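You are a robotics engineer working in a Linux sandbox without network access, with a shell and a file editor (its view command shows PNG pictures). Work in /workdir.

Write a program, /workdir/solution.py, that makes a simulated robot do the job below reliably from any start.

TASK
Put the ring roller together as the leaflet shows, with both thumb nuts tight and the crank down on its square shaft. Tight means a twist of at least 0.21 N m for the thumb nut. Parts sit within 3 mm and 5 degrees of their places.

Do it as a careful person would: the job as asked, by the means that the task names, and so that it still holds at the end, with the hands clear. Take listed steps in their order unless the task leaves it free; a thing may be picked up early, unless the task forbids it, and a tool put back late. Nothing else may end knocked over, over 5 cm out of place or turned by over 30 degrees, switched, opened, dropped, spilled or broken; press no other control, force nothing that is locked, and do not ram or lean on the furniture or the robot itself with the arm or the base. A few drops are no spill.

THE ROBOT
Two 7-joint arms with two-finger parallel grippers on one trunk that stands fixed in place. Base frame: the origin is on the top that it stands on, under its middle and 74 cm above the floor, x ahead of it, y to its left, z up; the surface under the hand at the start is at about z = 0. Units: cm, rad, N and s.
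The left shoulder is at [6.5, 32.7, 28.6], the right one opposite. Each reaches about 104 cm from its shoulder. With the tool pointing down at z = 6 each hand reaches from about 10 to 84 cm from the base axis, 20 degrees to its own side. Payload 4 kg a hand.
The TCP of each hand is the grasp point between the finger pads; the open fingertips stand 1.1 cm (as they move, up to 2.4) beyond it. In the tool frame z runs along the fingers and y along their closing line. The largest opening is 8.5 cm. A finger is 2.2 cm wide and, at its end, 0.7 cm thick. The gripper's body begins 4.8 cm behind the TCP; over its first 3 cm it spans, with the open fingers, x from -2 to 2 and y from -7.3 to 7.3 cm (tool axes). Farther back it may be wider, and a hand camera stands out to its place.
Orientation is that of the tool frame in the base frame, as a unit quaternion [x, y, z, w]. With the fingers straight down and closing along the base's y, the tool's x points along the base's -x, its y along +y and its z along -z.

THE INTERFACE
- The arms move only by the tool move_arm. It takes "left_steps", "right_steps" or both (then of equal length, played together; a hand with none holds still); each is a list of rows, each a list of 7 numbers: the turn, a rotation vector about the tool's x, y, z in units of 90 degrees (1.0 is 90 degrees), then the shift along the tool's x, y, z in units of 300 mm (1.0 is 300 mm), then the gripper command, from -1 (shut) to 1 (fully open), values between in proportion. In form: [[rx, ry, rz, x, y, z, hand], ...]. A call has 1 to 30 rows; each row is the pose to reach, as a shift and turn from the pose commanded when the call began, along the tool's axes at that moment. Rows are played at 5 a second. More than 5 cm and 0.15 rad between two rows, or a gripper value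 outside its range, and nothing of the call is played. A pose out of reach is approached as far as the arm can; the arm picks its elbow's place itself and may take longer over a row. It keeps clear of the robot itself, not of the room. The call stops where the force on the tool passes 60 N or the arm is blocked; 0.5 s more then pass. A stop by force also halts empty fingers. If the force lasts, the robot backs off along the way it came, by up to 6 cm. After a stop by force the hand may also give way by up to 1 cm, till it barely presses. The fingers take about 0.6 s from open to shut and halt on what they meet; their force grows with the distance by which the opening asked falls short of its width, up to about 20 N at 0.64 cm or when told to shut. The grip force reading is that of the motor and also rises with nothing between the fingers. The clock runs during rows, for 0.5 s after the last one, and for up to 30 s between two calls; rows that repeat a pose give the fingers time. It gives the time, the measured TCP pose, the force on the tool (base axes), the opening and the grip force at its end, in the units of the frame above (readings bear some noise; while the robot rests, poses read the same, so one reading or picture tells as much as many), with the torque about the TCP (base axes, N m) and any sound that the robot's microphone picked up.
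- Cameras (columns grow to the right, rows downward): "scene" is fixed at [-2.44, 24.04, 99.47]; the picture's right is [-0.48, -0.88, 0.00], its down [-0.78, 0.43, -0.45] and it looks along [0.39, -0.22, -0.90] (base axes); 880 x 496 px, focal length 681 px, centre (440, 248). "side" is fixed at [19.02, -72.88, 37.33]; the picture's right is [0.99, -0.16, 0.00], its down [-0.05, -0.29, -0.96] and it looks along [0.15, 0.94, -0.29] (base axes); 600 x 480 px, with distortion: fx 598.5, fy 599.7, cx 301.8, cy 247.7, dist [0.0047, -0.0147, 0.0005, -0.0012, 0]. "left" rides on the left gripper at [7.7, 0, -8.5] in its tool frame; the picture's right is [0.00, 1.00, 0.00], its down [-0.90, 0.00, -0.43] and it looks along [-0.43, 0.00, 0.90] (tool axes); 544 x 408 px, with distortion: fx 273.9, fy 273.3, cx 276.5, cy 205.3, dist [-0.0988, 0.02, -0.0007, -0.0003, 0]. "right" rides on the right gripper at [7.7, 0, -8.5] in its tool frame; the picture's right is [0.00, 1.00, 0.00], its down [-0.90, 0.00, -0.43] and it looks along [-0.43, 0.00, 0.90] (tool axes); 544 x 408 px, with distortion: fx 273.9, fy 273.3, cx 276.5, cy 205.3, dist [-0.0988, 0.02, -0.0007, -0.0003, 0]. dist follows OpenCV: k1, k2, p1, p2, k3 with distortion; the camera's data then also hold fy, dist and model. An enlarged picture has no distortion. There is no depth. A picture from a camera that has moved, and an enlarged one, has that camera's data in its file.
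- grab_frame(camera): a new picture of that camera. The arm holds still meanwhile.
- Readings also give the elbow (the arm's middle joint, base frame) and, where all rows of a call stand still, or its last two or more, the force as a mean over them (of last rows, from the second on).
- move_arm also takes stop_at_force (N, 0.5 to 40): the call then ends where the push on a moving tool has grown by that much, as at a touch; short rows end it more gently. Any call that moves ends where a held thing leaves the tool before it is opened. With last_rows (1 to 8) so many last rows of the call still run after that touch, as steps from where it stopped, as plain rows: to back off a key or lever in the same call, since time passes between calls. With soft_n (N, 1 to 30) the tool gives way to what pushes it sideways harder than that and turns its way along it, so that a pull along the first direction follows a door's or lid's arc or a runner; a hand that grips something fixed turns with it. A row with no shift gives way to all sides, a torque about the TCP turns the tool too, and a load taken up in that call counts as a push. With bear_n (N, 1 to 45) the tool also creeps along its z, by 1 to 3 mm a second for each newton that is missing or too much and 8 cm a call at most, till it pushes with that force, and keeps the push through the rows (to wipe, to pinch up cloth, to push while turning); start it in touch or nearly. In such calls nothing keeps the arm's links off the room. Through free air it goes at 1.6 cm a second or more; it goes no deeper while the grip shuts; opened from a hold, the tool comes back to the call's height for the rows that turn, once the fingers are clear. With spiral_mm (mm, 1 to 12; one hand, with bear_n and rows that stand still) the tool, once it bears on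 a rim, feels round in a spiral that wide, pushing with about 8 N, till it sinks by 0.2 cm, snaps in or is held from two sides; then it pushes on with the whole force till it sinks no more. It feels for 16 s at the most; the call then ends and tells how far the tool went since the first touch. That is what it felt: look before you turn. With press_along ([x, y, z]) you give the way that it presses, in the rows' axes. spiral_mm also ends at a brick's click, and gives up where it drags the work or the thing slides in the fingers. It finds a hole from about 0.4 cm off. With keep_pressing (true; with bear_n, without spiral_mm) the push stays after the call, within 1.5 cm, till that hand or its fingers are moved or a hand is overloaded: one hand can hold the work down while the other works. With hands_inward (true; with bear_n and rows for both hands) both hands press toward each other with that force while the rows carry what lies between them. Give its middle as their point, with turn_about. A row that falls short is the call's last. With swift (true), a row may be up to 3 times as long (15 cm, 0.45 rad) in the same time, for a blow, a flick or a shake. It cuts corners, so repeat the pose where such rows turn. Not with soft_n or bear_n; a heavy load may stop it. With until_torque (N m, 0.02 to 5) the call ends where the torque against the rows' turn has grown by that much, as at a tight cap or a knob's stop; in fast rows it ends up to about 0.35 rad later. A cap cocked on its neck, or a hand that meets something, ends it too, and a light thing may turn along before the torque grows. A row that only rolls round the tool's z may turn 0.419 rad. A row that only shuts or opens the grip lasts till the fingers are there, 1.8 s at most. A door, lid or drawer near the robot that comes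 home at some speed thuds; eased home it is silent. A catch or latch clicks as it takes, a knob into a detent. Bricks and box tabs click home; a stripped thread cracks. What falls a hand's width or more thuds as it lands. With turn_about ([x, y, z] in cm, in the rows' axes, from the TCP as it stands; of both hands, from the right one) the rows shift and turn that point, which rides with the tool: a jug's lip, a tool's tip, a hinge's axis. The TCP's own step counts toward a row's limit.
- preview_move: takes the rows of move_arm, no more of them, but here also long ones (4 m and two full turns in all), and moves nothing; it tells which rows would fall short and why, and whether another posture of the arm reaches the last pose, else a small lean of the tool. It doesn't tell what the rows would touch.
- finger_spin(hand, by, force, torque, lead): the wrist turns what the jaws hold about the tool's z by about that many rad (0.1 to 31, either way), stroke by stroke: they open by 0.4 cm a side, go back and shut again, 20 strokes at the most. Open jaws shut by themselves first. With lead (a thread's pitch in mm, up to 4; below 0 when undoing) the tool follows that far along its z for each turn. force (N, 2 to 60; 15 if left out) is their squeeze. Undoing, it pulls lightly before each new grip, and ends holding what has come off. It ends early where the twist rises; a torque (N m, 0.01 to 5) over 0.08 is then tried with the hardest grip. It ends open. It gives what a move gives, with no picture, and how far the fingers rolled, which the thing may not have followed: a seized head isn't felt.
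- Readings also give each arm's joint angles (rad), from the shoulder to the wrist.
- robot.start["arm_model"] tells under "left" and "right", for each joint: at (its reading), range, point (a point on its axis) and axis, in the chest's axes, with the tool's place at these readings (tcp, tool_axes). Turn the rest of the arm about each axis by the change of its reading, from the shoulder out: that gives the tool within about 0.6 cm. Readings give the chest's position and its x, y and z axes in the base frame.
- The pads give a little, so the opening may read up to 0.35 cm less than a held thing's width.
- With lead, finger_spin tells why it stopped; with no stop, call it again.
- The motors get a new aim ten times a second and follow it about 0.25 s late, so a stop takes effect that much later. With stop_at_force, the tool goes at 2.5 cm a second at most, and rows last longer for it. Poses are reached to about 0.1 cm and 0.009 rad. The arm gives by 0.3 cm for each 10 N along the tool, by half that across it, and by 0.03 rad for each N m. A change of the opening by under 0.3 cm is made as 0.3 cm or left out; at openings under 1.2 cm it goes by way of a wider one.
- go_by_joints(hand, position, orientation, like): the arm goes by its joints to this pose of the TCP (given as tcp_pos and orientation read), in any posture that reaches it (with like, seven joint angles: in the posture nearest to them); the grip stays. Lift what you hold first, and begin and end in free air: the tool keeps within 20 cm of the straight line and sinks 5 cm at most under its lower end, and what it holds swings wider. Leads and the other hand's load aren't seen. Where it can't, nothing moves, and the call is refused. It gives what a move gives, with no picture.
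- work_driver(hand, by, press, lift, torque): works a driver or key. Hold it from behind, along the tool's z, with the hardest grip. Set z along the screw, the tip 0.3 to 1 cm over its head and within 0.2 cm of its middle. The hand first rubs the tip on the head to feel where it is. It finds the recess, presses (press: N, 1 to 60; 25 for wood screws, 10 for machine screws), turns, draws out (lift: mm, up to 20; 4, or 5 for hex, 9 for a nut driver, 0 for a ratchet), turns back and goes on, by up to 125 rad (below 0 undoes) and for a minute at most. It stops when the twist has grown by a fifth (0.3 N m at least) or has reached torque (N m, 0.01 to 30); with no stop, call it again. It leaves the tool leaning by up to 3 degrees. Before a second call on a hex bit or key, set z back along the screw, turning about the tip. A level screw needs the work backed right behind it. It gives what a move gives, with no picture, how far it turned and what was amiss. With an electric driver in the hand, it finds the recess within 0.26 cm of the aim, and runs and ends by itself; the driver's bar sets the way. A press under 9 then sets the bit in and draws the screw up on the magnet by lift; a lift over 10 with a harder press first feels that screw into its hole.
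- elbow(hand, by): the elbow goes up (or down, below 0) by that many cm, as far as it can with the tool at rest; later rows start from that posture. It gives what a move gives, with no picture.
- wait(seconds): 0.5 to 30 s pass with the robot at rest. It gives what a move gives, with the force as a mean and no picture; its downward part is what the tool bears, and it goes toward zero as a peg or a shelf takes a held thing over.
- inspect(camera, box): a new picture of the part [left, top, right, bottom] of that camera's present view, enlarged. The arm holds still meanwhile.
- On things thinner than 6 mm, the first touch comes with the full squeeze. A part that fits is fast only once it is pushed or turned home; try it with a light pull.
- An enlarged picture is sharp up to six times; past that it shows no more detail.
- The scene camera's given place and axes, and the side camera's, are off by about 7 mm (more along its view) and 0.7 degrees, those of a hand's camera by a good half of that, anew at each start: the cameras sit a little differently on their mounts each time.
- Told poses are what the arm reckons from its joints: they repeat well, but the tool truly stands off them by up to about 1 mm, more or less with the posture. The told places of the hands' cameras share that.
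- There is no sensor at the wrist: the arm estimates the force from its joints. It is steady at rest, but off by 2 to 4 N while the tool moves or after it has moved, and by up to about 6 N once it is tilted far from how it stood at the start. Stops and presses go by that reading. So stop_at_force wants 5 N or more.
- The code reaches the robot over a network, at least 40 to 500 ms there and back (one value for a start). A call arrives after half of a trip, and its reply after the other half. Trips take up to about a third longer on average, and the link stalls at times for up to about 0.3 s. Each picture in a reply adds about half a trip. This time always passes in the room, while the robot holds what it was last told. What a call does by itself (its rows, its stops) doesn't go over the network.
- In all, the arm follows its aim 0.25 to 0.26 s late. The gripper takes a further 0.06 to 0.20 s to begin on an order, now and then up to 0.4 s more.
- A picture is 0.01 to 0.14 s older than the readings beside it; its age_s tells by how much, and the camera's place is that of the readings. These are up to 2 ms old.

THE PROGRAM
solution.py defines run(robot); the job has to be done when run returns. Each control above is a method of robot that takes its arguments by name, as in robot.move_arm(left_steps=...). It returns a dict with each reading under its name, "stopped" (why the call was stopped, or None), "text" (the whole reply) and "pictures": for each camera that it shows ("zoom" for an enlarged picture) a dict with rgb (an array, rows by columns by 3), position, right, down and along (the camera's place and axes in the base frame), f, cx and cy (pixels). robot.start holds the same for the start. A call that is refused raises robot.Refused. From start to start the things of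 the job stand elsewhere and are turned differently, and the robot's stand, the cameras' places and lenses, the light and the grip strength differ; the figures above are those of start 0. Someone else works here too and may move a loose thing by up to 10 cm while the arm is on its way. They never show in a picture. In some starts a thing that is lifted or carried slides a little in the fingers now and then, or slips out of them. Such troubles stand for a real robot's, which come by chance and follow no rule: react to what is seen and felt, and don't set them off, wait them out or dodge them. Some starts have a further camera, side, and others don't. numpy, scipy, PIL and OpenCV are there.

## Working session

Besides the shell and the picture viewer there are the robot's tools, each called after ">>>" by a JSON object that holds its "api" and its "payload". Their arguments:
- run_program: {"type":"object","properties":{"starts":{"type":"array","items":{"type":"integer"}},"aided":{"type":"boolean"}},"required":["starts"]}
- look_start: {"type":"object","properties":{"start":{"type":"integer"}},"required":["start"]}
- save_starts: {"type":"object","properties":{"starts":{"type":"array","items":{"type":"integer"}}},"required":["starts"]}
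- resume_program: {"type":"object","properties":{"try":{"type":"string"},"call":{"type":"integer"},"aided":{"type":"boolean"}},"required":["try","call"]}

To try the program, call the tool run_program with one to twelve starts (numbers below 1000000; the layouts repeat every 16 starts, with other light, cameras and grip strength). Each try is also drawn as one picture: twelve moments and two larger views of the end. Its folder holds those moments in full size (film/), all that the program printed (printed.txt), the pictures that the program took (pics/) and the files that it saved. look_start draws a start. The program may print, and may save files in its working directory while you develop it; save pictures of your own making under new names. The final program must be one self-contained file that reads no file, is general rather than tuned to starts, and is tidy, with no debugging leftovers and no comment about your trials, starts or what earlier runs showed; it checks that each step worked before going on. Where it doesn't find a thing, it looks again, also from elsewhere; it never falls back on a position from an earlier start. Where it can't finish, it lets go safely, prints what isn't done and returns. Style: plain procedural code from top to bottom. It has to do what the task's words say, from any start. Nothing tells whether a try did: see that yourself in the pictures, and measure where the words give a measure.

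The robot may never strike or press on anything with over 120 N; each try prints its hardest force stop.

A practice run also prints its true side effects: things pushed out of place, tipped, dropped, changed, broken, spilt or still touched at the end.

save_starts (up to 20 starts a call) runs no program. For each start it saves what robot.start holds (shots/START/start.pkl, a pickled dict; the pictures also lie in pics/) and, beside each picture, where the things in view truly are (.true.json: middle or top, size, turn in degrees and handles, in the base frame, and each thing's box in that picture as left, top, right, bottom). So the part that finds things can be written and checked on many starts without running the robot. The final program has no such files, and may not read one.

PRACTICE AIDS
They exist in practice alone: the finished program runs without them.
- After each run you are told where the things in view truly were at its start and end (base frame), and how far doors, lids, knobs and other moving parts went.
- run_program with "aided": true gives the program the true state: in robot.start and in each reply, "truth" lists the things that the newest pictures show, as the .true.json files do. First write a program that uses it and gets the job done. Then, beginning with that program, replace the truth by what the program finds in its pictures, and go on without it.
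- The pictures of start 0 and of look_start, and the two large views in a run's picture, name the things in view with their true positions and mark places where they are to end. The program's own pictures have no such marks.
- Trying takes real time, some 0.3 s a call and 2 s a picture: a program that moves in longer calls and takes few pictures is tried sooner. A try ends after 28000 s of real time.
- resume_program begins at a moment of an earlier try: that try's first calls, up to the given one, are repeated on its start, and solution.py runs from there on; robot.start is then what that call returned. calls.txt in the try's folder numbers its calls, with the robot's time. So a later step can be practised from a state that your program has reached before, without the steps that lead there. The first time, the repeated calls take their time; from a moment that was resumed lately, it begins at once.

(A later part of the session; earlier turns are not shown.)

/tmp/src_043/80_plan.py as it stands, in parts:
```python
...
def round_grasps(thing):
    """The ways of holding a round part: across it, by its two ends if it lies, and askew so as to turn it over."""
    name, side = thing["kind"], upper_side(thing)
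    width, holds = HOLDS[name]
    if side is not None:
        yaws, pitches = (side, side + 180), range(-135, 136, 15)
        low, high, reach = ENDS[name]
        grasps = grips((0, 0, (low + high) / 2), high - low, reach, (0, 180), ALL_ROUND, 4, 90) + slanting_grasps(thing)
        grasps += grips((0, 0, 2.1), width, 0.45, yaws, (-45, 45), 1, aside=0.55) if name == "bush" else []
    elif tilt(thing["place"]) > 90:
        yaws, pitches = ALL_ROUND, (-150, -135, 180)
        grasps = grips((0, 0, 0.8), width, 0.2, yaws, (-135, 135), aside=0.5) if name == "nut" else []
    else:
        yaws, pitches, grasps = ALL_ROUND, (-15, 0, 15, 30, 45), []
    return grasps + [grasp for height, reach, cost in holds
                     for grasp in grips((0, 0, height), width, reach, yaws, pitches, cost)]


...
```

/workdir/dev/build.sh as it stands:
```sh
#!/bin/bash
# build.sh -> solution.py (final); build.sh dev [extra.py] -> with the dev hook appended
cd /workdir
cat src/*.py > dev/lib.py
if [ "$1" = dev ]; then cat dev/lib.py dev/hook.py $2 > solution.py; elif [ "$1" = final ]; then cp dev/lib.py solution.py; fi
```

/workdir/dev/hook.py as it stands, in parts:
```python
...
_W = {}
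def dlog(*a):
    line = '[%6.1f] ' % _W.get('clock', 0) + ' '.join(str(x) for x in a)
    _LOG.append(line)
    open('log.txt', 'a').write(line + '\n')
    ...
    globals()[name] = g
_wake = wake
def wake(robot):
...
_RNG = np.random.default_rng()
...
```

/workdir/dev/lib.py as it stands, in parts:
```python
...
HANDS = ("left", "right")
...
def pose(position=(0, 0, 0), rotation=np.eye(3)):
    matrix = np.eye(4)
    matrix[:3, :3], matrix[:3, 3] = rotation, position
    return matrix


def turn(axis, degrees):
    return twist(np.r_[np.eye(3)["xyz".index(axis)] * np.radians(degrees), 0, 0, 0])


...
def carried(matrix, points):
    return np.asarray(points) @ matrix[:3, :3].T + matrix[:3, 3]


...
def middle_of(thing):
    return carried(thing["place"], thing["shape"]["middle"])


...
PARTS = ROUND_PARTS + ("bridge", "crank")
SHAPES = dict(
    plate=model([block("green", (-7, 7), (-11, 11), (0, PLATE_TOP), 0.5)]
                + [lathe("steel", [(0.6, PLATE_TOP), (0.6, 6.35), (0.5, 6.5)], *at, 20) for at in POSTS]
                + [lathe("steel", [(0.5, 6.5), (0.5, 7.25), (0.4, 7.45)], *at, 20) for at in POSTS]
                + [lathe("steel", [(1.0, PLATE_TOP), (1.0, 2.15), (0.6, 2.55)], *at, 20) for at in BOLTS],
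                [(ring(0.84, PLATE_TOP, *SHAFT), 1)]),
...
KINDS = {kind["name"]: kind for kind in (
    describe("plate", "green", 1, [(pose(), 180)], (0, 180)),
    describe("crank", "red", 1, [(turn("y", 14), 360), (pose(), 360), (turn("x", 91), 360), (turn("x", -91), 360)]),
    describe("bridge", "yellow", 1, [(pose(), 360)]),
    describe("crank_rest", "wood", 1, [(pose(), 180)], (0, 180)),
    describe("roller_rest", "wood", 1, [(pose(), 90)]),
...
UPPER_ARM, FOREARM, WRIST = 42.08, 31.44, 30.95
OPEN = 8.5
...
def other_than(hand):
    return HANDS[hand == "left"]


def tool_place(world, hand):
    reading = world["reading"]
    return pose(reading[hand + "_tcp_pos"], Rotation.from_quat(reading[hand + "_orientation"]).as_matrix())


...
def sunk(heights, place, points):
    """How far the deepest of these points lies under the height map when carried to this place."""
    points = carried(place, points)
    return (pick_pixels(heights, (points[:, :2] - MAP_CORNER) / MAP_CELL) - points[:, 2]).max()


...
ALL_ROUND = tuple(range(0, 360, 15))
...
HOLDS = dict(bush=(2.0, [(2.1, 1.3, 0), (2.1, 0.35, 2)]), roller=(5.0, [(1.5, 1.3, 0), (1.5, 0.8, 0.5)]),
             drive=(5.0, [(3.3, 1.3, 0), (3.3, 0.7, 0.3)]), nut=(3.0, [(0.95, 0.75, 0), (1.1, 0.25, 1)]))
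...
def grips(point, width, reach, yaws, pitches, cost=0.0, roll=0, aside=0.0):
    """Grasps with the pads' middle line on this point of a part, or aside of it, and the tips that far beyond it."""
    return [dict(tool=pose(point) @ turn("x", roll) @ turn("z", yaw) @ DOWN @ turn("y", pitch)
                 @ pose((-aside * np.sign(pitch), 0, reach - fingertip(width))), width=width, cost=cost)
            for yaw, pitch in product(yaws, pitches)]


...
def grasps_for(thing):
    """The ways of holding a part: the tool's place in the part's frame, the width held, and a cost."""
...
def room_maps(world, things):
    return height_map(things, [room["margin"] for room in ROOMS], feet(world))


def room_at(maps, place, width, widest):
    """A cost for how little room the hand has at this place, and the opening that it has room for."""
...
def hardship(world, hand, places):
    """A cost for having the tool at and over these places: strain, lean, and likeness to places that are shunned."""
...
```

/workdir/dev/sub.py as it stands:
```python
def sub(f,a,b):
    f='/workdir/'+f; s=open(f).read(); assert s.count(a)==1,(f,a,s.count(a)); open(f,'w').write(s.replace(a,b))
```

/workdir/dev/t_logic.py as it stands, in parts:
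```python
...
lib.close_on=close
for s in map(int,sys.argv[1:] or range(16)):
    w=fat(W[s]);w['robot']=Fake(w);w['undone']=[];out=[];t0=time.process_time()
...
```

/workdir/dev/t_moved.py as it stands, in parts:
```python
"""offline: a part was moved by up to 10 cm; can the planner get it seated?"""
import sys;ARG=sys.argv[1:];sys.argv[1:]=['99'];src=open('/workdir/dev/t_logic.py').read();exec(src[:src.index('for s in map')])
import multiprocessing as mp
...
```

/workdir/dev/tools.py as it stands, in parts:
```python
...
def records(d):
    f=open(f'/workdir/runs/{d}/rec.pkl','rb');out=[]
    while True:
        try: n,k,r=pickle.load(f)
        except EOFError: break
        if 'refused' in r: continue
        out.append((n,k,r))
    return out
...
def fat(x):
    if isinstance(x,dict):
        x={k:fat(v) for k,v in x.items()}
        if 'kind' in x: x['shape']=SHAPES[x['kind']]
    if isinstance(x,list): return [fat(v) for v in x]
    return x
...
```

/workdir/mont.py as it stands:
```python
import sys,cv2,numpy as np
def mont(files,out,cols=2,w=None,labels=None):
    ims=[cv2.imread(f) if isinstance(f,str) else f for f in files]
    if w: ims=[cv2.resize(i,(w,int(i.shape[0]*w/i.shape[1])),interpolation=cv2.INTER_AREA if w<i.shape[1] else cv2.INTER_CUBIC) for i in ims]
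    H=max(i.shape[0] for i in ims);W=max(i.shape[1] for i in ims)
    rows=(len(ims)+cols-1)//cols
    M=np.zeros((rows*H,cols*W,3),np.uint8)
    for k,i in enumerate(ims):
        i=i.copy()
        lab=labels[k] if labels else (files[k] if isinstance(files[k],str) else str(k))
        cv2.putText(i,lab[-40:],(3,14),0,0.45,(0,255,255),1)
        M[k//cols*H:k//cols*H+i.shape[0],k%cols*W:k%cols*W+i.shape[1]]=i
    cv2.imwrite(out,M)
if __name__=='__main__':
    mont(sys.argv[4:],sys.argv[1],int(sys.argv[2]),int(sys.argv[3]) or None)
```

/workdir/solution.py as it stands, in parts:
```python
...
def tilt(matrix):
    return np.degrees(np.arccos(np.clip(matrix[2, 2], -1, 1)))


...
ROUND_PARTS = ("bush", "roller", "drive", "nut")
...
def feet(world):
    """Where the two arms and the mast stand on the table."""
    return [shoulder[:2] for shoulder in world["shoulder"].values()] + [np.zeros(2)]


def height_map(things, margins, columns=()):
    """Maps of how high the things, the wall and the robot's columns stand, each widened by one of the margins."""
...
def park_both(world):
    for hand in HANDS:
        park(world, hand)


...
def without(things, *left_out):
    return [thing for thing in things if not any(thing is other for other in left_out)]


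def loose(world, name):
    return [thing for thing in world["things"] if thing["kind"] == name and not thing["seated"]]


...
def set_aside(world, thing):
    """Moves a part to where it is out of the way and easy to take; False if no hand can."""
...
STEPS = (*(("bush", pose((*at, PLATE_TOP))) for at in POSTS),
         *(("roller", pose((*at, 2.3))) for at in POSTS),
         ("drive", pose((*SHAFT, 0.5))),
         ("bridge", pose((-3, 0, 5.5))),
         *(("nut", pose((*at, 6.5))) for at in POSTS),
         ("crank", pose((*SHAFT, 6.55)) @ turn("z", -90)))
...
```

```bash
cd /workdir && cat > /tmp/seg.py <<'E'
import sys; sys.path.insert(0,'dev')
from tools import *
import os,re
def segd(a,b,p):
    t=np.clip((p-a)@(b-a)/((b-a)@(b-a)),0,1); return norm(a+t*(b-a)-p),t
rows=[]
for d in sorted(glob.glob('runs/0[1-4]*/rec.pkl')):
    d=d.split('/')[1]
    if not os.path.exists(f'runs/{d}/world.pkl'): continue
    try: sh=pickle.load(open(f'runs/{d}/world.pkl','rb'))['shoulder']
    except Exception: continue
    for n,(name,kw,r) in enumerate(records(d)):
        if name!='move_arm': continue
        h='left' if 'left_steps' in kw else 'right'; T=tool_place(dict(reading=r),h); wr=carried(T,(0,0,-WRIST))
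        o=other_than(h); why='body' if "robot's body" in r['text'] else 'arm' if 'other arm' in r['text'] else 'ok'
        rows.append((d,n,h,why,segd(sh[h][:2],wr[:2],np.zeros(2)),segd(sh[h][:2],wr[:2],sh[o][:2]),wr,T[:3,3],np.array(r[h+'_elbow']),r[h+'_joint angles']))
pickle.dump(rows,open('/tmp/seg.pkl','wb'))
E
time python /tmp/seg.py; cat > /tmp/seg2.py <<'E'
import pickle,numpy as np
np.set_printoptions(suppress=True,precision=1,linewidth=200)
R=pickle.load(open('/tmp/seg.pkl','rb')); seen=set()
for r in R:
    if r[3]=='body' and (r[0],tuple(np.round(r[6]/4))) not in seen:
        seen.add((r[0],tuple(np.round(r[6]/4)))); print(r[0],r[1],r[2],'mast %.1f@%.2f col %.1f'%(*r[4],r[5][0]),'wr',r[6],'tcp',r[7],'el',r[8])
ok=[r for r in R if r[3]=='ok']; print(len(ok),np.histogram([r[4][0] for r in ok],[0,2,4,6,7,8,9,10,11,12,14]))
seen=set()
for r in sorted(ok,key=lambda r:r[4][0])[:150]:
    k=tuple(np.round(r[6]/5))
    if k not in seen and r[7][2]<12: seen.add(k); print('ok',r[0],r[1],r[2],'mast %.1f@%.2f'%r[4],'wr',r[6],'tcp',r[7],'el',r[8])
E
python /tmp/seg2.py | head -60
```

```text
011_start2 134 left mast 23.5@0.60 col 40.1 wr [28.2  0.3 40.9] tcp [28.2  0.3  9.9] el [-2.5 -5.8 42.6]
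012_start5 80 right mast 15.3@0.45 col 19.2 wr [25.3 30.7 35.4] tcp [14.5 42.   8.7] el [27.2  0.3 43.2]
022_start104 152 right mast 11.1@0.45 col 10.3 wr [16.9 36.3 40.9] tcp [17.  36.3  9.9] el [17.  5. 43.]
022_start104 208 right mast 23.5@0.65 col 41.0 wr [26.7 -2.4 49.7] tcp [26.9 -2.1 18.8] el [-3.8 -3.7 57.2]
022_start104 209 right mast 23.5@0.65 col 41.0 wr [26.8 -2.3 50.2] tcp [26.9 -2.1 19.2] el [-3.8 -3.9 57.4]
030_start107 46 right mast 0.3@0.58 col 13.5 wr [-3.8 23.7 30.6] tcp [14.  12.   8.2] el [-1.3  1.  52.2]
031_start309 100 right mast 15.1@0.44 col 18.6 wr [25.1 31.9 33.9] tcp [14.  42.7  7.1] el [30.   0.9 35.5]
033_start405 160 right mast 15.1@0.44 col 18.7 wr [25.2 32.  34.2] tcp [14.  42.6  7.4] el [29.5  0.9 36.7]
038_start517 116 right mast 15.2@0.44 col 18.9 wr [25.3 31.7 34.7] tcp [14.2 42.4  7.9] el [29.9  0.7 36.7]
038_start523 251 right mast 17.9@1.00 col 48.3 wr [  9.6 -15.1  48.7] tcp [  3.1 -23.6  19.6] el [  0.9 -36.3  70.2]
038_start525 66 left mast 23.3@1.00 col 48.7 wr [18.6 14.1 46.6] tcp [14.1 28.4 19.6] el [ 9.1 32.1 70.5]
042_start539 65 right mast 13.1@0.46 col 14.4 wr [20.6 32.6 40.2] tcp [12.6 45.8 13.4] el [26.1  1.6 41.5]
042_start539 216 right mast 18.0@1.00 col 48.0 wr [ 10.2 -14.8  48.5] tcp [  3.9 -23.4  19.5] el [  7.1 -37.2  70.4]
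16115 (array([ 40,  42,  51,  31,  33,  38,  34, 126, 226, 732]), array([ 0,  2,  4,  6,  7,  8,  9, 10, 11, 12, 14]))
ok 018_start70 80 right mast 0.2@0.66 wr [-3.4 16.7 39.4] tcp [ 3.6 20.6  9.5] el [18.1 -1.4 53.6]
ok 031_start311 59 right mast 0.2@0.61 wr [-4.2 20.9 25.4] tcp [20.7 21.6  7. ] el [ 5.6  3.4 49.6]
ok 030_start107 47 right mast 0.3@0.58 wr [-3.8 23.6 30.6] tcp [14.  11.9  8.2] el [-1.3  1.  52.3]
ok 042_start530 110 right mast 0.4@0.75 wr [-2.5 10.9 30.1] tcp [18.6 16.6  8.2] el [15.3 -0.3 53.4]
ok 035_start503 252 right mast 0.4@0.65 wr [-2.6 18.2 29.6] tcp [19.2 18.   7.7] el [-0.1 -0.6 54.7]
ok 012_start12 154 right mast 0.6@0.70 wr [-1.7 14.3 39.8] tcp [ 2.6 21.   9.9] el [19.6 -3.2 55. ]
ok 022_start108 193 right mast 0.6@0.66 wr [-2.1 16.9 33.1] tcp [ 3.5 22.5  3.2] el [16.6  0.2 52.1]
ok 014_start70 64 right mast 0.9@0.65 wr [-1.8 17.6 32.7] tcp [ 5.3 21.3  2.8] el [19.2  1.2 49.3]
ok 030_start107 16 right mast 1.0@0.56 wr [-6.5 25.9 24.5] tcp [12.5 15.   2.6] el [-0.7  4.4 46.7]
ok 035_start503 263 right mast 1.0@0.65 wr [-1.7 18.  30.4] tcp [19.6 18.   8. ] el [-0.4 -1.2 55.4]
ok 030_start107 12 right mast 1.1@0.59 wr [-2.4 23.4 32.4] tcp [13.5 11.1  8.9] el [-0.5  0.3 53.5]
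ok 038_start525 68 left mast 1.1@0.74 wr [ -3.5 -11.   32.5] tcp [ 15.8 -12.6   8.4] el [18.8  0.2 51.7]
ok 033_start407 76 left mast 1.3@0.65 wr [ -5.2 -17.7  23.7] tcp [ 20.6 -10.6   8.2] el [ 8.8 -4.1 48.3]
ok 012_start12 152 right mast 1.3@0.65 wr [-5.2 17.6 39.7] tcp [ 1.7 21.6  9.8] el [15.1 -1.2 54.6]
ok 038_start517 87 right mast 1.6@0.53 wr [-8.2 28.4 21.2] tcp [12.6 14.8  2.8] el [ 1.7  6.8 41.7]
ok 031_start304 104 right mast 1.9@0.69 wr [ 0.1 15.2 29.9] tcp [20.1 24.4  8.1] el [ 3.  -1.5 56.3]
ok 038_start519 72 left mast 2.2@0.54 wr [ -9.  -26.8  21.2] tcp [ 12.6 -14.4   2.8] el [ 1.6 -6.4 42.7]
ok 035_start503 136 right mast 2.3@0.65 wr [ 0.2 18.4 22.8] tcp [27.  18.   7.4] el [ 3.1  3.  50.1]
ok 038_start525 71 left mast 2.3@0.75 wr [  1.1 -11.4  27. ] tcp [ 20.3 -13.    2.8] el [21.5 -0.7 48.4]
ok 033_start407 75 left mast 2.4@0.68 wr [  0.7 -16.1  20.3] tcp [26.6 -9.   4.9] el [12.7 -4.3 46.9]
ok 033_start407 71 left mast 2.6@0.68 wr [  0.9 -15.9  26.2] tcp [26.6 -8.9 10.5] el [13.1 -1.6 51.4]
ok 031_start309 170 right mast 2.8@0.67 wr [-7.1 15.5 25. ] tcp [14.5 12.6  3.1] el [13.8  4.6 45.9]
ok 022_start96 101 left mast 3.0@0.74 wr [  1.9 -12.1  29.8] tcp [ 23.7 -13.7   8. ] el [ 3.1  2.6 57.6]
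ok 030_start107 18 right mast 3.0@0.53 wr [-10.9  28.3  29.2] tcp [ 8.2 17.4  7.4] el [-1.   4.2 46.9]
ok 031_start311 61 right mast 3.2@0.62 wr [ 1.4 21.  21.1] tcp [26.3 21.7  2.7] el [ 8.3  4.7 47.1]
ok 042_start530 112 right mast 3.4@0.74 wr [ 2.4 12.2 24.9] tcp [23.5 17.8  3. ] el [18.1  1.2 49.9]
ok 042_start535 279 left mast 3.5@0.80 wr [ 2.9 -8.6 36.4] tcp [ 13.1 -19.4   9.2] el [24.1  5.5 54.8]
ok 038_start517 84 right mast 3.6@0.50 wr [-13.   31.4  25.2] tcp [ 7.9 17.8  6.9] el [-1.6  6.6 40.8]
ok 035_start503 258 right mast 3.8@0.65 wr [ 2.6 18.  27.4] tcp [24.5 18.1  5.6] el [ 1.1  0.6 53.5]
ok 038_start515 201 left mast 4.0@0.58 wr [-10.9 -22.   24.2] tcp [  8.5 -11.3   2.6] el [ 6.1 -5.7 45.1]
ok 022_start107 324 right mast 4.2@0.64 wr [ 3.2 19.1 28.1] tcp [20.6  8.9  4.6] el [11.   1.1 52.7]
ok 033_start405 250 right mast 4.2@0.71 wr [ 3.5 14.1 39.8] tcp [11.5 14.1  9.9] el [ 6.  -7.7 62.2]
ok 038_start519 70 left mast 4.4@0.51 wr [-14.1 -29.6  25.2] tcp [  7.6 -17.2   6.8] el [-1.8 -6.1 42.1]
ok 038_start525 76 left mast 4.5@0.59 wr [  3.5 -22.8  26.3] tcp [26.7 -9.4 10.7] el [12.7 -3.1 49.1]
ok 038_start525 80 left mast 4.5@0.59 wr [  3.5 -22.8  20.4] tcp [26.7 -9.4  5. ] el [ 9.8 -5.2 45.7]
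ok 018_start66 89 left mast 4.6@0.60 wr [  3.7 -22.4  32. ] tcp [ 22.4 -11.8   9.7] el [ 5.9 -0.3 54.3]
ok 033_start411 87 right mast 5.0@0.62 wr [ 4.4 20.9 34.1] tcp [ 4.4 20.9  3.2] el [17.2 -0.7 53.1]
ok 033_start411 85 right mast 5.0@0.62 wr [ 4.4 20.9 41.2] tcp [ 4.4 20.9 10.3] el [17.3 -3.5 56.4]
ok 038_start526 148 left mast 5.1@0.73 wr [  4.7 -12.6  36.8] tcp [  8.3 -13.5   6.1] el [23.2  5.1 55. ]
ok 031_start304 107 right mast 5.2@0.66 wr [ 4.8 16.9 24.8] tcp [24.6 26.2  3. ] el [ 4.8  1.7 52.3]
ok 042_start538 237 right mast 5.3@0.79 wr [ 5.2  9.1 40.6] tcp [5.3 9.2 9.6] el [20.1 -9.9 60.8]
ok 033_start405 247 right mast 5.5@0.70 wr [ 5.3 14.3 34.8] tcp [13.3 14.1  4.9] el [ 6.6 -4.8 59.8]
ok 042_start538 239 right mast 5.7@0.78 wr [ 5.6  9.4 33.5] tcp [5.3 9.3 2.6] el [20.1 -5.5 57.1]
ok 031_start309 167 right mast 5.7@0.63 wr [-12.1  16.4  29.9] tcp [ 9.5 13.4  7.9] el [10.4  4.  48.1]
ok 038_start515 199 left mast 5.8@0.54 wr [-15.3 -24.9  29.3] tcp [  3.9 -13.7   7.8] el [ 3.1 -5.3 45.7]
ok 038_start515 207 left mast 6.1@0.68 wr [-11.4 -12.7  27.1] tcp [  9.7 -18.3   5.2] el [ 3.7 -1.6 52.4]
real	0m6.617s
user	0m3.211s
sys	0m2.029s
```

```bash
cd /workdir && cat > /tmp/map.py <<'E'
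import sys;ARG=sys.argv[1:];sys.path.insert(0,'dev');sys.argv[1:]=['99'];src=open('/workdir/dev/t_logic.py').read();exec(src[:src.index('for s in map')])
w=fat(W[1]);maps=room_maps(w,[]);L=w['shoulder']['left'][:2]
def code(name,x,y,yaw,extra):
    t=dict(kind=name,shape=SHAPES[name],place=pose((x,y,0))@turn('z',yaw)@KINDS[name]['stances'][0][0])
    if sunk(maps[2],t['place'],t['shape']['marks'][:,:3])>.1: return '#'
    G=grasps_for(t)
    if name in HOLDS: G=G+[g for h,r,c in HOLDS[name][1] for g in grips((0,0,h),HOLDS[name][0],r,ALL_ROUND,extra,c)]
    T=t['place']@np.array([g['tool'] for g in G]);res={}
    for h in HANDS:
        c=hardship(w,h,T);wr=T@(0,0,-WRIST,1);safe=(h=='left')|(norm(wr[:,:2]-L,axis=1)>12)&(wr[:,1]<28+.3*np.maximum(wr[:,0]-6,0))
        for k in np.argsort(c):
            if not np.isfinite(c[k]): break
            if (safe[k] or h+'?' not in res) and room_at(maps,T[k],G[k]['width'],OPEN)[1]:
                res[h if safe[k] else h+'?']=1
                if safe[k]: break
    return 'B' if 'left' in res and 'right' in res else 'l' if 'left' in res else 'r' if 'right' in res else '?' if res else '.'
name=ARG[0];ys=range(60,9,-2)
for x in range(26,-7,-2):
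    print('%3d '%x+'   '.join(''.join(code(name,x,y,yaw,e) for y in ys) for yaw,e in eval(ARG[1])))
E
(python /tmp/map.py roller "[(0,[]),(0,[-30]),(0,[-30,-45])]" > /tmp/m1.txt & python /tmp/map.py nut "[(0,[]),(0,[-30]),(0,[-30,-45])]" > /tmp/m2.txt; wait); cat /tmp/m1.txt; echo; cat /tmp/m2.txt; python - <<'E'
import sys; sys.path.insert(0,'/workdir/dev')
from tools import *
W=pickle.load(open('/workdir/dev/worlds.pkl','rb'))
for s in range(16):
    w=fat(W[s]); L=[(t['kind'],middle_of(t)[:2].round().astype(int).tolist()) for t in w['things'] if t['kind'] in PARTS and abs(middle_of(t)[1])>28 and norm(np.abs(middle_of(t)[:2])-(6,33))<22]
    print(s,L)
E
```

```text
 26 llBBBBBBBBBBBBBBBBBBBBBBBB   llBBBBBBBBBBBBBBBBBBBBBBBB   llBBBBBBBBBBBBBBBBBBBBBBBB
 24 llBBBBBBBBBBBBBBBBBBBBBBBB   llBBBBBBBBBBBBBBBBBBBBBBBB   llBBBBBBBBBBBBBBBBBBBBBBBB
 22 llBBBBBBBBBrrrrrrBBBBBBBBB   llBBBBBBBBBBBBBBBBBBBBBBBB   llBBBBBBBBBBBBBBBBBBBBBBBB
 20 lllBBBBBBrrrrrrrrrrBBBBBBB   lllBBBBBBBBBBBBBBBBBBBBBBB   lllBBBBBBBBBBBBBBBBBBBBBBB
 18 lllBBBBBrrrrrrrrrrrrBBBBBB   lllBBBBBBBBBBBBBBBBBBBBBBB   lllBBBBBBBBBBBBBBBBBBBBBBB
 16 lllBBBBrrrrrrrrrrrrrrBBBBB   lllBBBBBBBBBBBBBBBBBBBBBBB   lllBBBBBBBBBBBBBBBBBBBBBBB
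 14 lllBBBrrrrrrrrrrrrrrrrBBBB   lllBBBBBBBBrrrrrrBBBBBBBBB   lllBBBBBBBBBBBBBBBBBBBBBBB
 12 llllBBrrrr..####rrrrrrBBBB   llllBBBBBB..####rrBBBBBBBB   llllBBBBBBll####BBBBBBBBBB
 10 llllBBrr...######rrrrrBBBB   llllBBBBll.######rBBBBBBBB   llllBBBBlll######BBBBBBBBB
  8 lllllr??..########rrrrrBBB   lllllBlll.########rBBBBBBB   lllllBllll########BBBBBBBB
  6 lllll??...########rrrrrBBB   lllllllll.########rBBBBBBB   llllllllll########BBBBBBBB
  4 lllll???..########rrrrrBBr   lllllllll.########rBBBBBBB   llllllllll########BBBBBBBB
  2 llllll??...######rrrrrrBrr   llllllllll.######rBBBBBBBr   lllllllllll######BBBBBBBBB
  0 lllllB????..####rrrrrrBBrr   lllllBllll..####rrBBBBBBrr   lllllBllllll####BBBBBBBBBr
 -2 lllllBrrrr?r??rrrrrrrrBBBr   lllllBBBBBlr??rrrBBBBBBBBr   lllllBBBBBlBl?rBBBBBBBBBBr
 -4 lllllBBrrrrrrrrrrrrrrBBBBB   lllllBBBBBBBrrrrBBBBBBBBBB   lllllBBBBBBBBBBBBBBBBBBBBB
 -6 lllllBBBrrrrrrrrrrrrBBBBBB   lllllBBBBBBBrrrrBBBBBBBBBB   lllllBBBBBBBBBBBBBBBBBBBBB

 26 llBBBBBBBBBBBBBBBBBBBBBBBB   llBBBBBBBBBBBBBBBBBBBBBBBB   llBBBBBBBBBBBBBBBBBBBBBBBB
 24 llBBBBBBBBBBBBBBBBBBBBBBBB   llBBBBBBBBBBBBBBBBBBBBBBBB   llBBBBBBBBBBBBBBBBBBBBBBBB
 22 llBBBBBBBBBrrrrrrBBBBBBBBB   llBBBBBBBBBBBBBBBBBBBBBBBB   llBBBBBBBBBBBBBBBBBBBBBBBB
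 20 llBBBBBBBrrrrrrrrrrBBBBBBB   llBBBBBBBBBBBBBBBBBBBBBBBB   llBBBBBBBBBBBBBBBBBBBBBBBB
 18 lllBBBBBrrrrrrrrrrrrBBBBBB   lllBBBBBBBBBBBBBBBBBBBBBBB   lllBBBBBBBBBBBBBBBBBBBBBBB
 16 lllBBBBrrrrrrrrrrrrrrBBBBB   lllBBBBBBBBBBBBBBBBBBBBBBB   lllBBBBBBBBBBBBBBBBBBBBBBB
 14 lllBBBBrrrrrrrrrrrrrrBBBBB   lllBBBBBBBBBrrrrBBBBBBBBBB   lllBBBBBBBBBBBBBBBBBBBBBBB
 12 lllBBBrrrr..####rrrrrrBBBB   lllBBBBBBB..####rrBBBBBBBB   lllBBBBBBBll####BBBBBBBBBB
 10 llllBBrrr..######rrrrrBBBB   llllBBBBBl.######rBBBBBBBB   llllBBBBBll######BBBBBBBBB
  8 llllBBrr...######rrrrrBBBB   llllBBBBl..######rrBBBBBBB   llllBBBBlll######BBBBBBBBB
  6 llllll?....######rrrrrrBBB   lllllllll..######rrBBBBBBB   lllllllllll######BBBBBBBBB
  4 llllll??...######rrrrrrBBr   lllllllll..######rrBBBBBBB   lllllllllll######BBBBBBBBB
  2 llllll???..######rrrrrrBrr   llllllllll.######rBBBBBBBr   lllllllllll######BBBBBBBBB
  0 lllllBr?r?..####rrrrrrBBBr   lllllBBlBl..####rrBBBBBBBr   lllllBBlBlll####BBBBBBBBBr
 -2 lllllBBrrrrrrrrrrrrrrBBBBr   lllllBBBBBBrrrrrrBBBBBBBBr   lllllBBBBBBBBBBBBBBBBBBBBr
 -4 lllllBBrrrrrrrrrrrrrrBBBBB   lllllBBBBBBBrrrrBBBBBBBBBB   lllllBBBBBBBBBBBBBBBBBBBBB
 -6 lllllBBBrrrrrrrrrrrrBBBBBB   lllllBBBBBBBrrrrBBBBBBBBBB   lllllBBBBBBBBBBBBBBBBBBBBB
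0 []
1 []
2 [('bush', [22, 37]), ('bush', [26, 32]), ('drive', [20, -36])]
3 [('nut', [22, 28])]
4 [('bush', [19, 32])]
5 [('roller', [11, 45])]
6 [('drive', [18, -29]), ('nut', [24, 36])]
7 [('crank', [26, -31])]
8 [('nut', [17, 36])]
9 [('roller', [23, 40]), ('nut', [20, 28])]
10 []
11 [('roller', [9, 48])]
12 [('bush', [22, 29])]
13 []
14 [('roller', [23, -45])]
15 [('bush', [22, 29])]
```

```bash
cd /workdir && (python /tmp/map.py bridge "[(0,[]),(45,[]),(90,[]),(180,[]),(270,[])]" > /tmp/m1.txt & python /tmp/map.py crank "[(0,[]),(45,[]),(90,[]),(180,[]),(270,[])]" > /tmp/m2.txt; wait); cat /tmp/m1.txt; echo; cat /tmp/m2.txt; sed -n 1,42p src/21_things.py
```

```text
 26 llllllllBBBBBBBBBBBBBBBBBB   llllllllBBBBBBBBBBBBBBBBBB   llllllllBBBBBBBBBBBBBBBBBB   lllllllBBBBBBBBBBBBBBBBBBB   llllllllBBBBBBBBBBBBBBBBBB
 24 llllllllBBBBBBBBBBBBBBBBBB   llllllllBBBBBBBBBBBBBBBBBB   llllllllBBBBBBBBBBBBBBBBBB   lllllllBBBBBBBBBBBBBBBBBBB   llllllllBBBBBBBBBBBBBBBBBB
 22 llllllllBBBBBBBBBBBBBBBBBB   lllllllBBBBBBBBBBBBBBBBBBB   lllllllllBBBBBBBBBBBBBBBBB   lllllllBBBBBBBBBBBBBBBBBBB   llllllllBBBBBBBBBBBBBBBBBB
 20 lllllllllllll?rBBBBBBBBBBB   llllllllBBBBrrrrBBBBBBBBBB   lllllllllBBBBBBBBBBBBBBBBB   llllllllBBBrrrrrrBBBBBBBBB   lllllllllBBBBBBBBBBBBBBBBB
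 18 lllllllll...?rrrrrrBBBBBBB   llllllllBBrrr###rBBBBBBBBB   lllllllllrrrrrrrBBBBBBBBBB   llllllllBBrrrrrrrrBBBBBBBB   lllllllllBBBrrrrrrrBBBBBBB
 16 llllllll..########rrBBBBBB   llllllllBrrr#####rBBBBBBBB   llllllll?.#####rrrBBBBBBBB   llllllllBrrrr##rrrrBBBBBBB   llllllllll...#####rrBBBBBB
 14 llllllll.##########rBBBBBB   llllllll...#######rBBBBBBB   llllllll.#######rrrrBBBBBB   lllllllll??######rrBBBBBBB   llllllll....#######rBBBBBB
 12 llllllll############rrrBBB   lllllll...########rBBBBBBB   lllllll..#########rrrBBBBB   llllllll...######rrrBBBBBB   lllllll...#########rrBBBBB
 10 llllllll############rrrrBB   lllllll..#########rrBBBBBB   lllllll..##########rrBBBBB   llllllll...######rrrBBBBBB   lllllll..##########rrBBBBB
  8 llllllll############rrrrr#   llllll..##########rrBBBBrr   lllllll..##########rrrrBBB   llllllll.##########rBBBBBB   lllllll..##########rrrrrrr
  6 llllllll.##########rrrrrr#   llllll.############rrBBrrr   lllllll..##########rrrrBB#   llllllll############rrrrrr   lllllll..##########..rrrrr
  4 llllllll.##########rrrrrr#   llllll.############rrBrrr#   lllllll..##########rrrrrB#   llllllll############rrrrrr   lllllll..##########rrrrrrr
  2 llllllll...######rrrrrrrB#   lllllll.###########rrBBr##   lllllll..##########rrrBrB#   llllllll############rrrrBr   lllllll..##########rrrrrr#
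  0 llllllll...######rrrrrrrB#   llllllll?#########rrrBBB##   lllllll..#########rrrrBBr#   llllllll############rrrBB#   lllllll...#########rrrrrr#
 -2 lllllllll??######rrrrrrrBr   llllllll??##?####rrrBBBB##   llllllll.#######rrrrrrBBB#   llllllll.##########rrrrrB#   lllllll.....#######rrrrrr#
 -4 lllllllll?rrr##rrrrBrrBBrB   llllllll?????rrrrrrBBBBB##   llllllll?.#####rrrrrrrrBB#   llllllll..########rrrrrrr#   llllllll?....#####rrrrrrrr
 -6 llllllllllrrrrrrrrBBBrBBBB   lllllll..????rrrrrrBBBBBB#   llllllll???rrrrrrrrrrrBBB#   llllllll....???rrrrrrrrrr#   llllllll???rrrrrrrrrrrrrrB

 26 BBBBBBBBBBBBBBBBBBBBBBBBBB   lllllllllllBBBBBBBBBBBBBBB   llllllllBBBBBBBBBBBBBBBBBB   lllBBBBBBBBBBBBBBBBBBBBBBB   lBBBBBBBBBBBBBBBBBBBBBBBBB
 24 BBBBBBBBBBBBBBBBBBBBBBBBBB   llllllllllllBBBBBBBBBBBBBB   llllllllBBBBBBBBBBBBBBBBBB   llllllllllllBBBBBBBBBBBBBB   lBBBBBBBBBBBBBBBBBBBBBBBBB
 22 BBBBBBBBBBBBBBBBBBBBBBBBBB   lllllllllllBBBBBBBBBBBBBBB   llllllllBBBBBBBBBBBBBBBBBB   lllllllllllllBBBBBBBBBBBBB   llBBBBBBBBBBBBBBBBBBBBBBBB
 20 BBBBBBBBBBBBBBBBBBBBBBBBBB   lllllllllllBBBBBBBBBBBBBBB   lllllllllBBBBBBBBBBBBBBBBB   lllllllllllllrrBBBBBBBBBBB   llBBBBBBBBBBBBBBBBBBBBBBBB
 18 BBBBBBBBBBBBB##BBBBBBBBBBB   llllllllllBBBBBBBBBBBBBBBB   lllllllllBBBBBBBBBBBBBBBBB   llllllllllll?##rrrrBBBBBBB   llBBBBBBBBBBBBBBBBBBBBBBBB
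 16 BBBBBBBBBBBB####BBBBBBBBBB   lllllllllB####BBBBBBBBBBBB   lllllllllllllllBBBBBBBBBBB   lllllllllll.####rrrrrBBBBB   lllllBBBBBBBBBBBBBBBBBBBBB
 14 BBBBBBBBBBB######BBBBBBBBB   lllllllll######BBBBBBBBBBB   lllllllllllllllllBBBBBBBBB   lllllllllll######rrrrrBBBB   lllllllBBBBBBBBBBBBBBBBBBB
 12 BBBBBBBBBBB######BBBBBBBBB   llllllllB######BBBBBBBBBBB   llllllllll########rBBBBBBB   lllllllllll######rrrrrrBBB   lllllllBB.########BBBBBBBB
 10 BBBBBBBBBBl######BBBBBBBBB   llllllllB#######BBBBBBBBBB   lllllllll##########rBBBBBB   lllllllllll######.rrrrrrBB   llllllll.##########BBBBBBB
  8 lllBBBBBlll######BBBBBBBBB   lllllllBB########BBBBBBBBB   llllllll############rrBBBB   lllllllllll######..rrrrrBB   lllllll.############BBBBBB
  6 lllllllllll######BBBBBBBBB   lllllllBB#########BBBBBBB#   llllllll############rrrrrB   lllllllllll######.rrrrrrBB   lllllll.############BBBBBB
  4 lllllllllll######BBBBBBBBB   llllllBBBB#########BBBBBB#   llllllll############rrrrr#   lllllBlllll######BrrrrrrBr   lllllll.############BBBBr#
  2 lllllllllll######BBBBBBBBB   llllllBBllll#######rBBBBB#   lllllllll##########rrrrr##   llBBBBBBBBl######BBBrrrrBr   lllllll..##########BBBBrr#
  0 lllllllllll######BBBBBrBBB   lllllllBlllll######rBBBBBB   llllllllll########rrrrrr##   llBBBBBBBBB######BBBBBrrBr   lllllll??.########BBBBrr##
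 -2 lllllllllll######rBBrrrBBB   lllllllBlllllB#####rBBBBBB   llllllllllllll...rrrrrrr##   llBBBBBBBBB######BBBBBBBBr   llllllll??rrrrrrrrrBBBrrr#
 -4 lllllllllll.####?rrrrrrBBB   lllllllllllllBB##rrBBBBBBB   lllllllllllllllrrrrrrrrrr#   llBBBBBBBBBB####BBBBBBBBBB   lllllBBBr?rrrrrrrrrBBBBrr#
 -6 llllllllllll?##?rrrrrrrrBB   lllllllllllllBBBBrrBBBBBBB   lllllllllllBBBBrrrrrrrrrBB   llBBBBBBBBBBB##BBBBBBBBBBB   llllBBBBrrrrrrrrrrrrBrBBBB
# ---------------------------------------------------------------- the things

PLATE_TOP = 2.0
POSTS = ((-3.0, 4.5), (-3.0, -4.5))
SHAFT = (3.4, 0.0)
BOLTS = tuple(product((-5.4, 5.4), (-9.4, 9.4)))
LEAFLET_LEAN = 0.49
ROUND_PARTS = ("bush", "roller", "drive", "nut")
PARTS = ROUND_PARTS + ("bridge", "crank")

SHAPES = dict(
    plate=model([block("green", (-7, 7), (-11, 11), (0, PLATE_TOP), 0.5)]
                + [lathe("steel", [(0.6, PLATE_TOP), (0.6, 6.35), (0.5, 6.5)], *at, 20) for at in POSTS]
                + [lathe("steel", [(0.5, 6.5), (0.5, 7.25), (0.4, 7.45)], *at, 20) for at in POSTS]
                + [lathe("steel", [(1.0, PLATE_TOP), (1.0, 2.15), (0.6, 2.55)], *at, 20) for at in BOLTS],
                [(ring(0.84, PLATE_TOP, *SHAFT), 1)]),
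    bush=model([lathe("bronze", [(1.45, 0), (1.45, 0.3)]), lathe("bronze", [(1.0, 0.3), (1.0, 3.25), (0.88, 3.5)])],
               [(ring(0.64, 3.5), 1), (ring(0.64, 0), -1)]),
    roller=model([lathe("steel", [(2.4, 0), (2.5, 0.1), (2.5, 0.6), (2.25, 0.68)]),
                  lathe("steel", [(2.25, 0.68), (2.25, 2.32)]),
                  lathe("steel", [(2.4, 3), (2.5, 2.9), (2.5, 2.4), (2.25, 2.32)])],
                 [(ring(1.08, 3), 1), (ring(1.08, 0), -1)], 0.07),
    drive=model([lathe("steel", [(0.65, 0), (0.8, 0.2), (0.8, 1.5)]), lathe("steel", [(1.2, 1.5), (1.2, 1.8)]),
                 lathe("steel", [(2.4, 1.8), (2.5, 1.9), (2.5, 4.7), (2.4, 4.8)]),
                 lathe("steel", [(0.8, 4.8), (0.8, 6.05)]),
                 lathe("steel", [(0.55, 6.05), (0.55, 8.55), (0.39, 8.9)], sides=4)], blur=0.07),
    bridge=model([block("yellow", (-1.5, 1.5), (-6.2, 6.2), (0, 1)), block("yellow", (1.45, 8.2), (-1.6, 1.6), (0, 1))],
                 [(ring(radius, z, x, y), 2 * z - 1) for z in (0, 1)
                  for radius, x, y in ((0.66, 0, 4.5), (0.66, 0, -4.5), (0.86, 6.4, 0))]),
    nut=model([lathe("bronze", [(0.9, 0), (0.9, 0.4)]),
               lathe("bronze", [(1.44, 0.4), (1.5, 0.46), (1.5, 1.44), (1.44, 1.5)])],
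              [(ring(0.53, 1.5), 1), (ring(0.62, 0), -1)]),
    crank=model([lathe("red", [(1.4, 0), (1.4, 3.2)]), block("red", (1, 11.08), (-0.855, 0.855), (2.46, 3.17)),
                 lathe("dark", [(0.53, 3.17), (1.14, 5.0), (1.13, 7.4), (0.92, 7.78)], 10.08)],
                [(ring(0.585, 3.2, sides=4), 1), (ring(0.585, 0, sides=4), -1)]),
    crank_rest=model([block("wood", (-7.5, 7.5), (-2.6, 2.6), (0, 1.2)), block("wood", (4.3, 6.7), (-2, 2), (1.2, 3.6)),
                      lathe("wood", [(0.38, 1.2), (0.38, 2.8)], -4.55, sides=12)]),
    roller_rest=model([block("wood", (-3.6, 3.6), (-3.6, 3.6), (0, 2.2))], [(ring(0.85, 2.2), 1)]),
    leaflet=model([solid("steel", [(x, y, z) for y in (-21.5, 21.5)
                                   for x, z in ((at, 0), (at, 1.9 * at), (at + 2, 1.9 * at + 3.8), (19.3, 0))], 9)
                   for at in range(0, 14, 2)]))
```

```bash
cd /workdir && python - <<'E'
import sys; sys.path.insert(0,'dev')
from sub import sub
sub('src/80_plan.py','ALL_ROUND, (-150, -135, 180)','ALL_ROUND, (-150, -135, 135, 150, 180)')
sub('src/80_plan.py','ALL_ROUND, (-15, 0, 15, 30, 45), []','ALL_ROUND, range(-45, 46, 15), []')
E
dev/build.sh lib; cp /tmp/l1.txt /tmp/o1.txt; cp /tmp/l2.txt /tmp/o2.txt; (python dev/t_logic.py 0 1 2 3 4 5 6 7 > /tmp/l1.txt & python dev/t_logic.py 8 9 10 11 12 13 14 15 > /tmp/l2.txt; wait); python - <<'E'
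import difflib
o=(open('/tmp/o1.txt').read()+open('/tmp/o2.txt').read()).splitlines(); n=(open('/tmp/l1.txt').read()+open('/tmp/l2.txt').read()).splitlines()
for a,b in zip(o,n):
    A=[x.strip() for x in a.split(' ',5)[5].split('|')];B=[x.strip() for x in b.split(' ',5)[5].split('|')]
    print(a.split()[0],'cpu',a.split()[2],b.split()[2],'rows',a.split()[4],b.split()[4],[x for x in A if x not in B],'->',[x for x in B if x not in A])
E
```

```text
0 cpu 9 10 rows 695 699 [] -> []
1 cpu 4 4 rows 521 505 [] -> []
2 cpu 5 5 rows 532 525 [] -> []
3 cpu 6 7 rows 724 724 [] -> []
4 cpu 6 7 rows 531 531 [] -> []
5 cpu 7 8 rows 574 574 ['roller[11 45]/r c6.8 t30/30 o0.9', 'roller/r c1.8 t0/0 o2.0', 'drive/r c0.8 t0/0 o2.0 yaw180', 'bridge/r c2.6 t0/0 o2.0'] -> ['roller[11 45]/l c4.7 t30/30 o2.0', 'roller/l c2.5 t15/15 o2.0', 'drive/l c1.3 t0/0 o2.0 yaw180', 'bridge/l c2.6 t0/0 o2.0']
6 cpu 12 12 rows 764 766 [] -> []
7 cpu 5 5 rows 732 730 [] -> []
8 cpu 5 6 rows 688 683 [] -> []
9 cpu 6 6 rows 604 604 [] -> []
10 cpu 7 8 rows 622 618 [] -> []
11 cpu 6 7 rows 744 720 ['roller[ 9 48]/r c5.4 t30/30 o1.4'] -> ['roller/l c4.0 t30/30 o2.0']
12 cpu 8 9 rows 672 672 [] -> []
13 cpu 12 12 rows 804 800 [] -> []
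14 cpu 8 9 rows 750 741 ['bush[ 38 -53]/l c7.8 t45/45 o2.0'] -> ['bush[ 38 -53]/r c5.2 t30/30 o2.0']
15 cpu 7 8 rows 756 756 [] -> []
```

```bash
cd /workdir && cat >> dev/hook.py <<'E'

_fp2, _fg = fit_part, free_goals
def fit_part(world, name, seat):
    global free_goals
    k = next(i for i, (n, s) in enumerate(STEPS) if s is seat)
    if _W.get('skip', 0) <= k < _W.get('until', 99) and _W['cfg'].get('plant') and loose(world, name) and _W.setdefault('planted', 0) < _W['cfg']['plant'] and k not in _W.setdefault('steps_seen', []):
        _W['steps_seen'].append(k)
        t = min(loose(world, name), key=lambda t: min(norm(middle_of(t)[:2] - f) for f in feet(world)))
        gap = lambda p: min(norm(carried(p, t['shape']['middle'])[:2] - f) for f in feet(world))
        if gap(t['place']) < 21 and tilt(t['place']) < 17:
            H, = height_map(without(world['things'], t), [1.0], feet(world)); opts = []
            for _ in range(60):
                a, d = _RNG.random() * 6.283, _RNG.uniform(6, 10); sh = pose((d * np.cos(a), d * np.sin(a), 0)); pl = sh @ t['place']; m = carried(pl, t['shape']['middle'])
                if sunk(H, pl, t['shape']['marks'][:, :3]) < .15 and m[0] > 0: opts.append((gap(pl) + .5 * m[0] + 2 * _RNG.random(), sh @ t['place']))
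            for _, pl in sorted(opts, key=lambda o: o[0])[:25]:
                goals = [(0, pl @ turn('z', y)) for y in (ALL_ROUND if name in ROUND_PARTS else [0])]
                if _bp(world, t, grasps_for(t), goals):
                    stale = dict(t); free_goals = lambda w, th: goals; dlog('!!! PLANT', name, middle_of(t), '->', carried(pl, t['shape']['middle']))
                    set_aside(world, t); free_goals = _fg; park_both(world); _W['planted'] += 1
                    new = [o for o in loose(world, name) if norm(o['place'][:2, 3] - pl[:2, 3]) < 3]
                    if new: world['things'] = without(world['things'], *new) + [stale]
                    world['shunned'] = dict(left=[], right=[]); dlog('!!! PLANTED', len(new)); break
    return _fp2(world, name, seat)
E
sed -i "s/^_wake = wake$/_wake = wake; _bp = best_plan/" dev/hook.py; echo '{"quick":1,"plant":3}' > dev/cfg.json; dev/build.sh dev; python -c "
import ast;ast.parse(open('/workdir/solution.py').read())"
```

```text
(no output)
```

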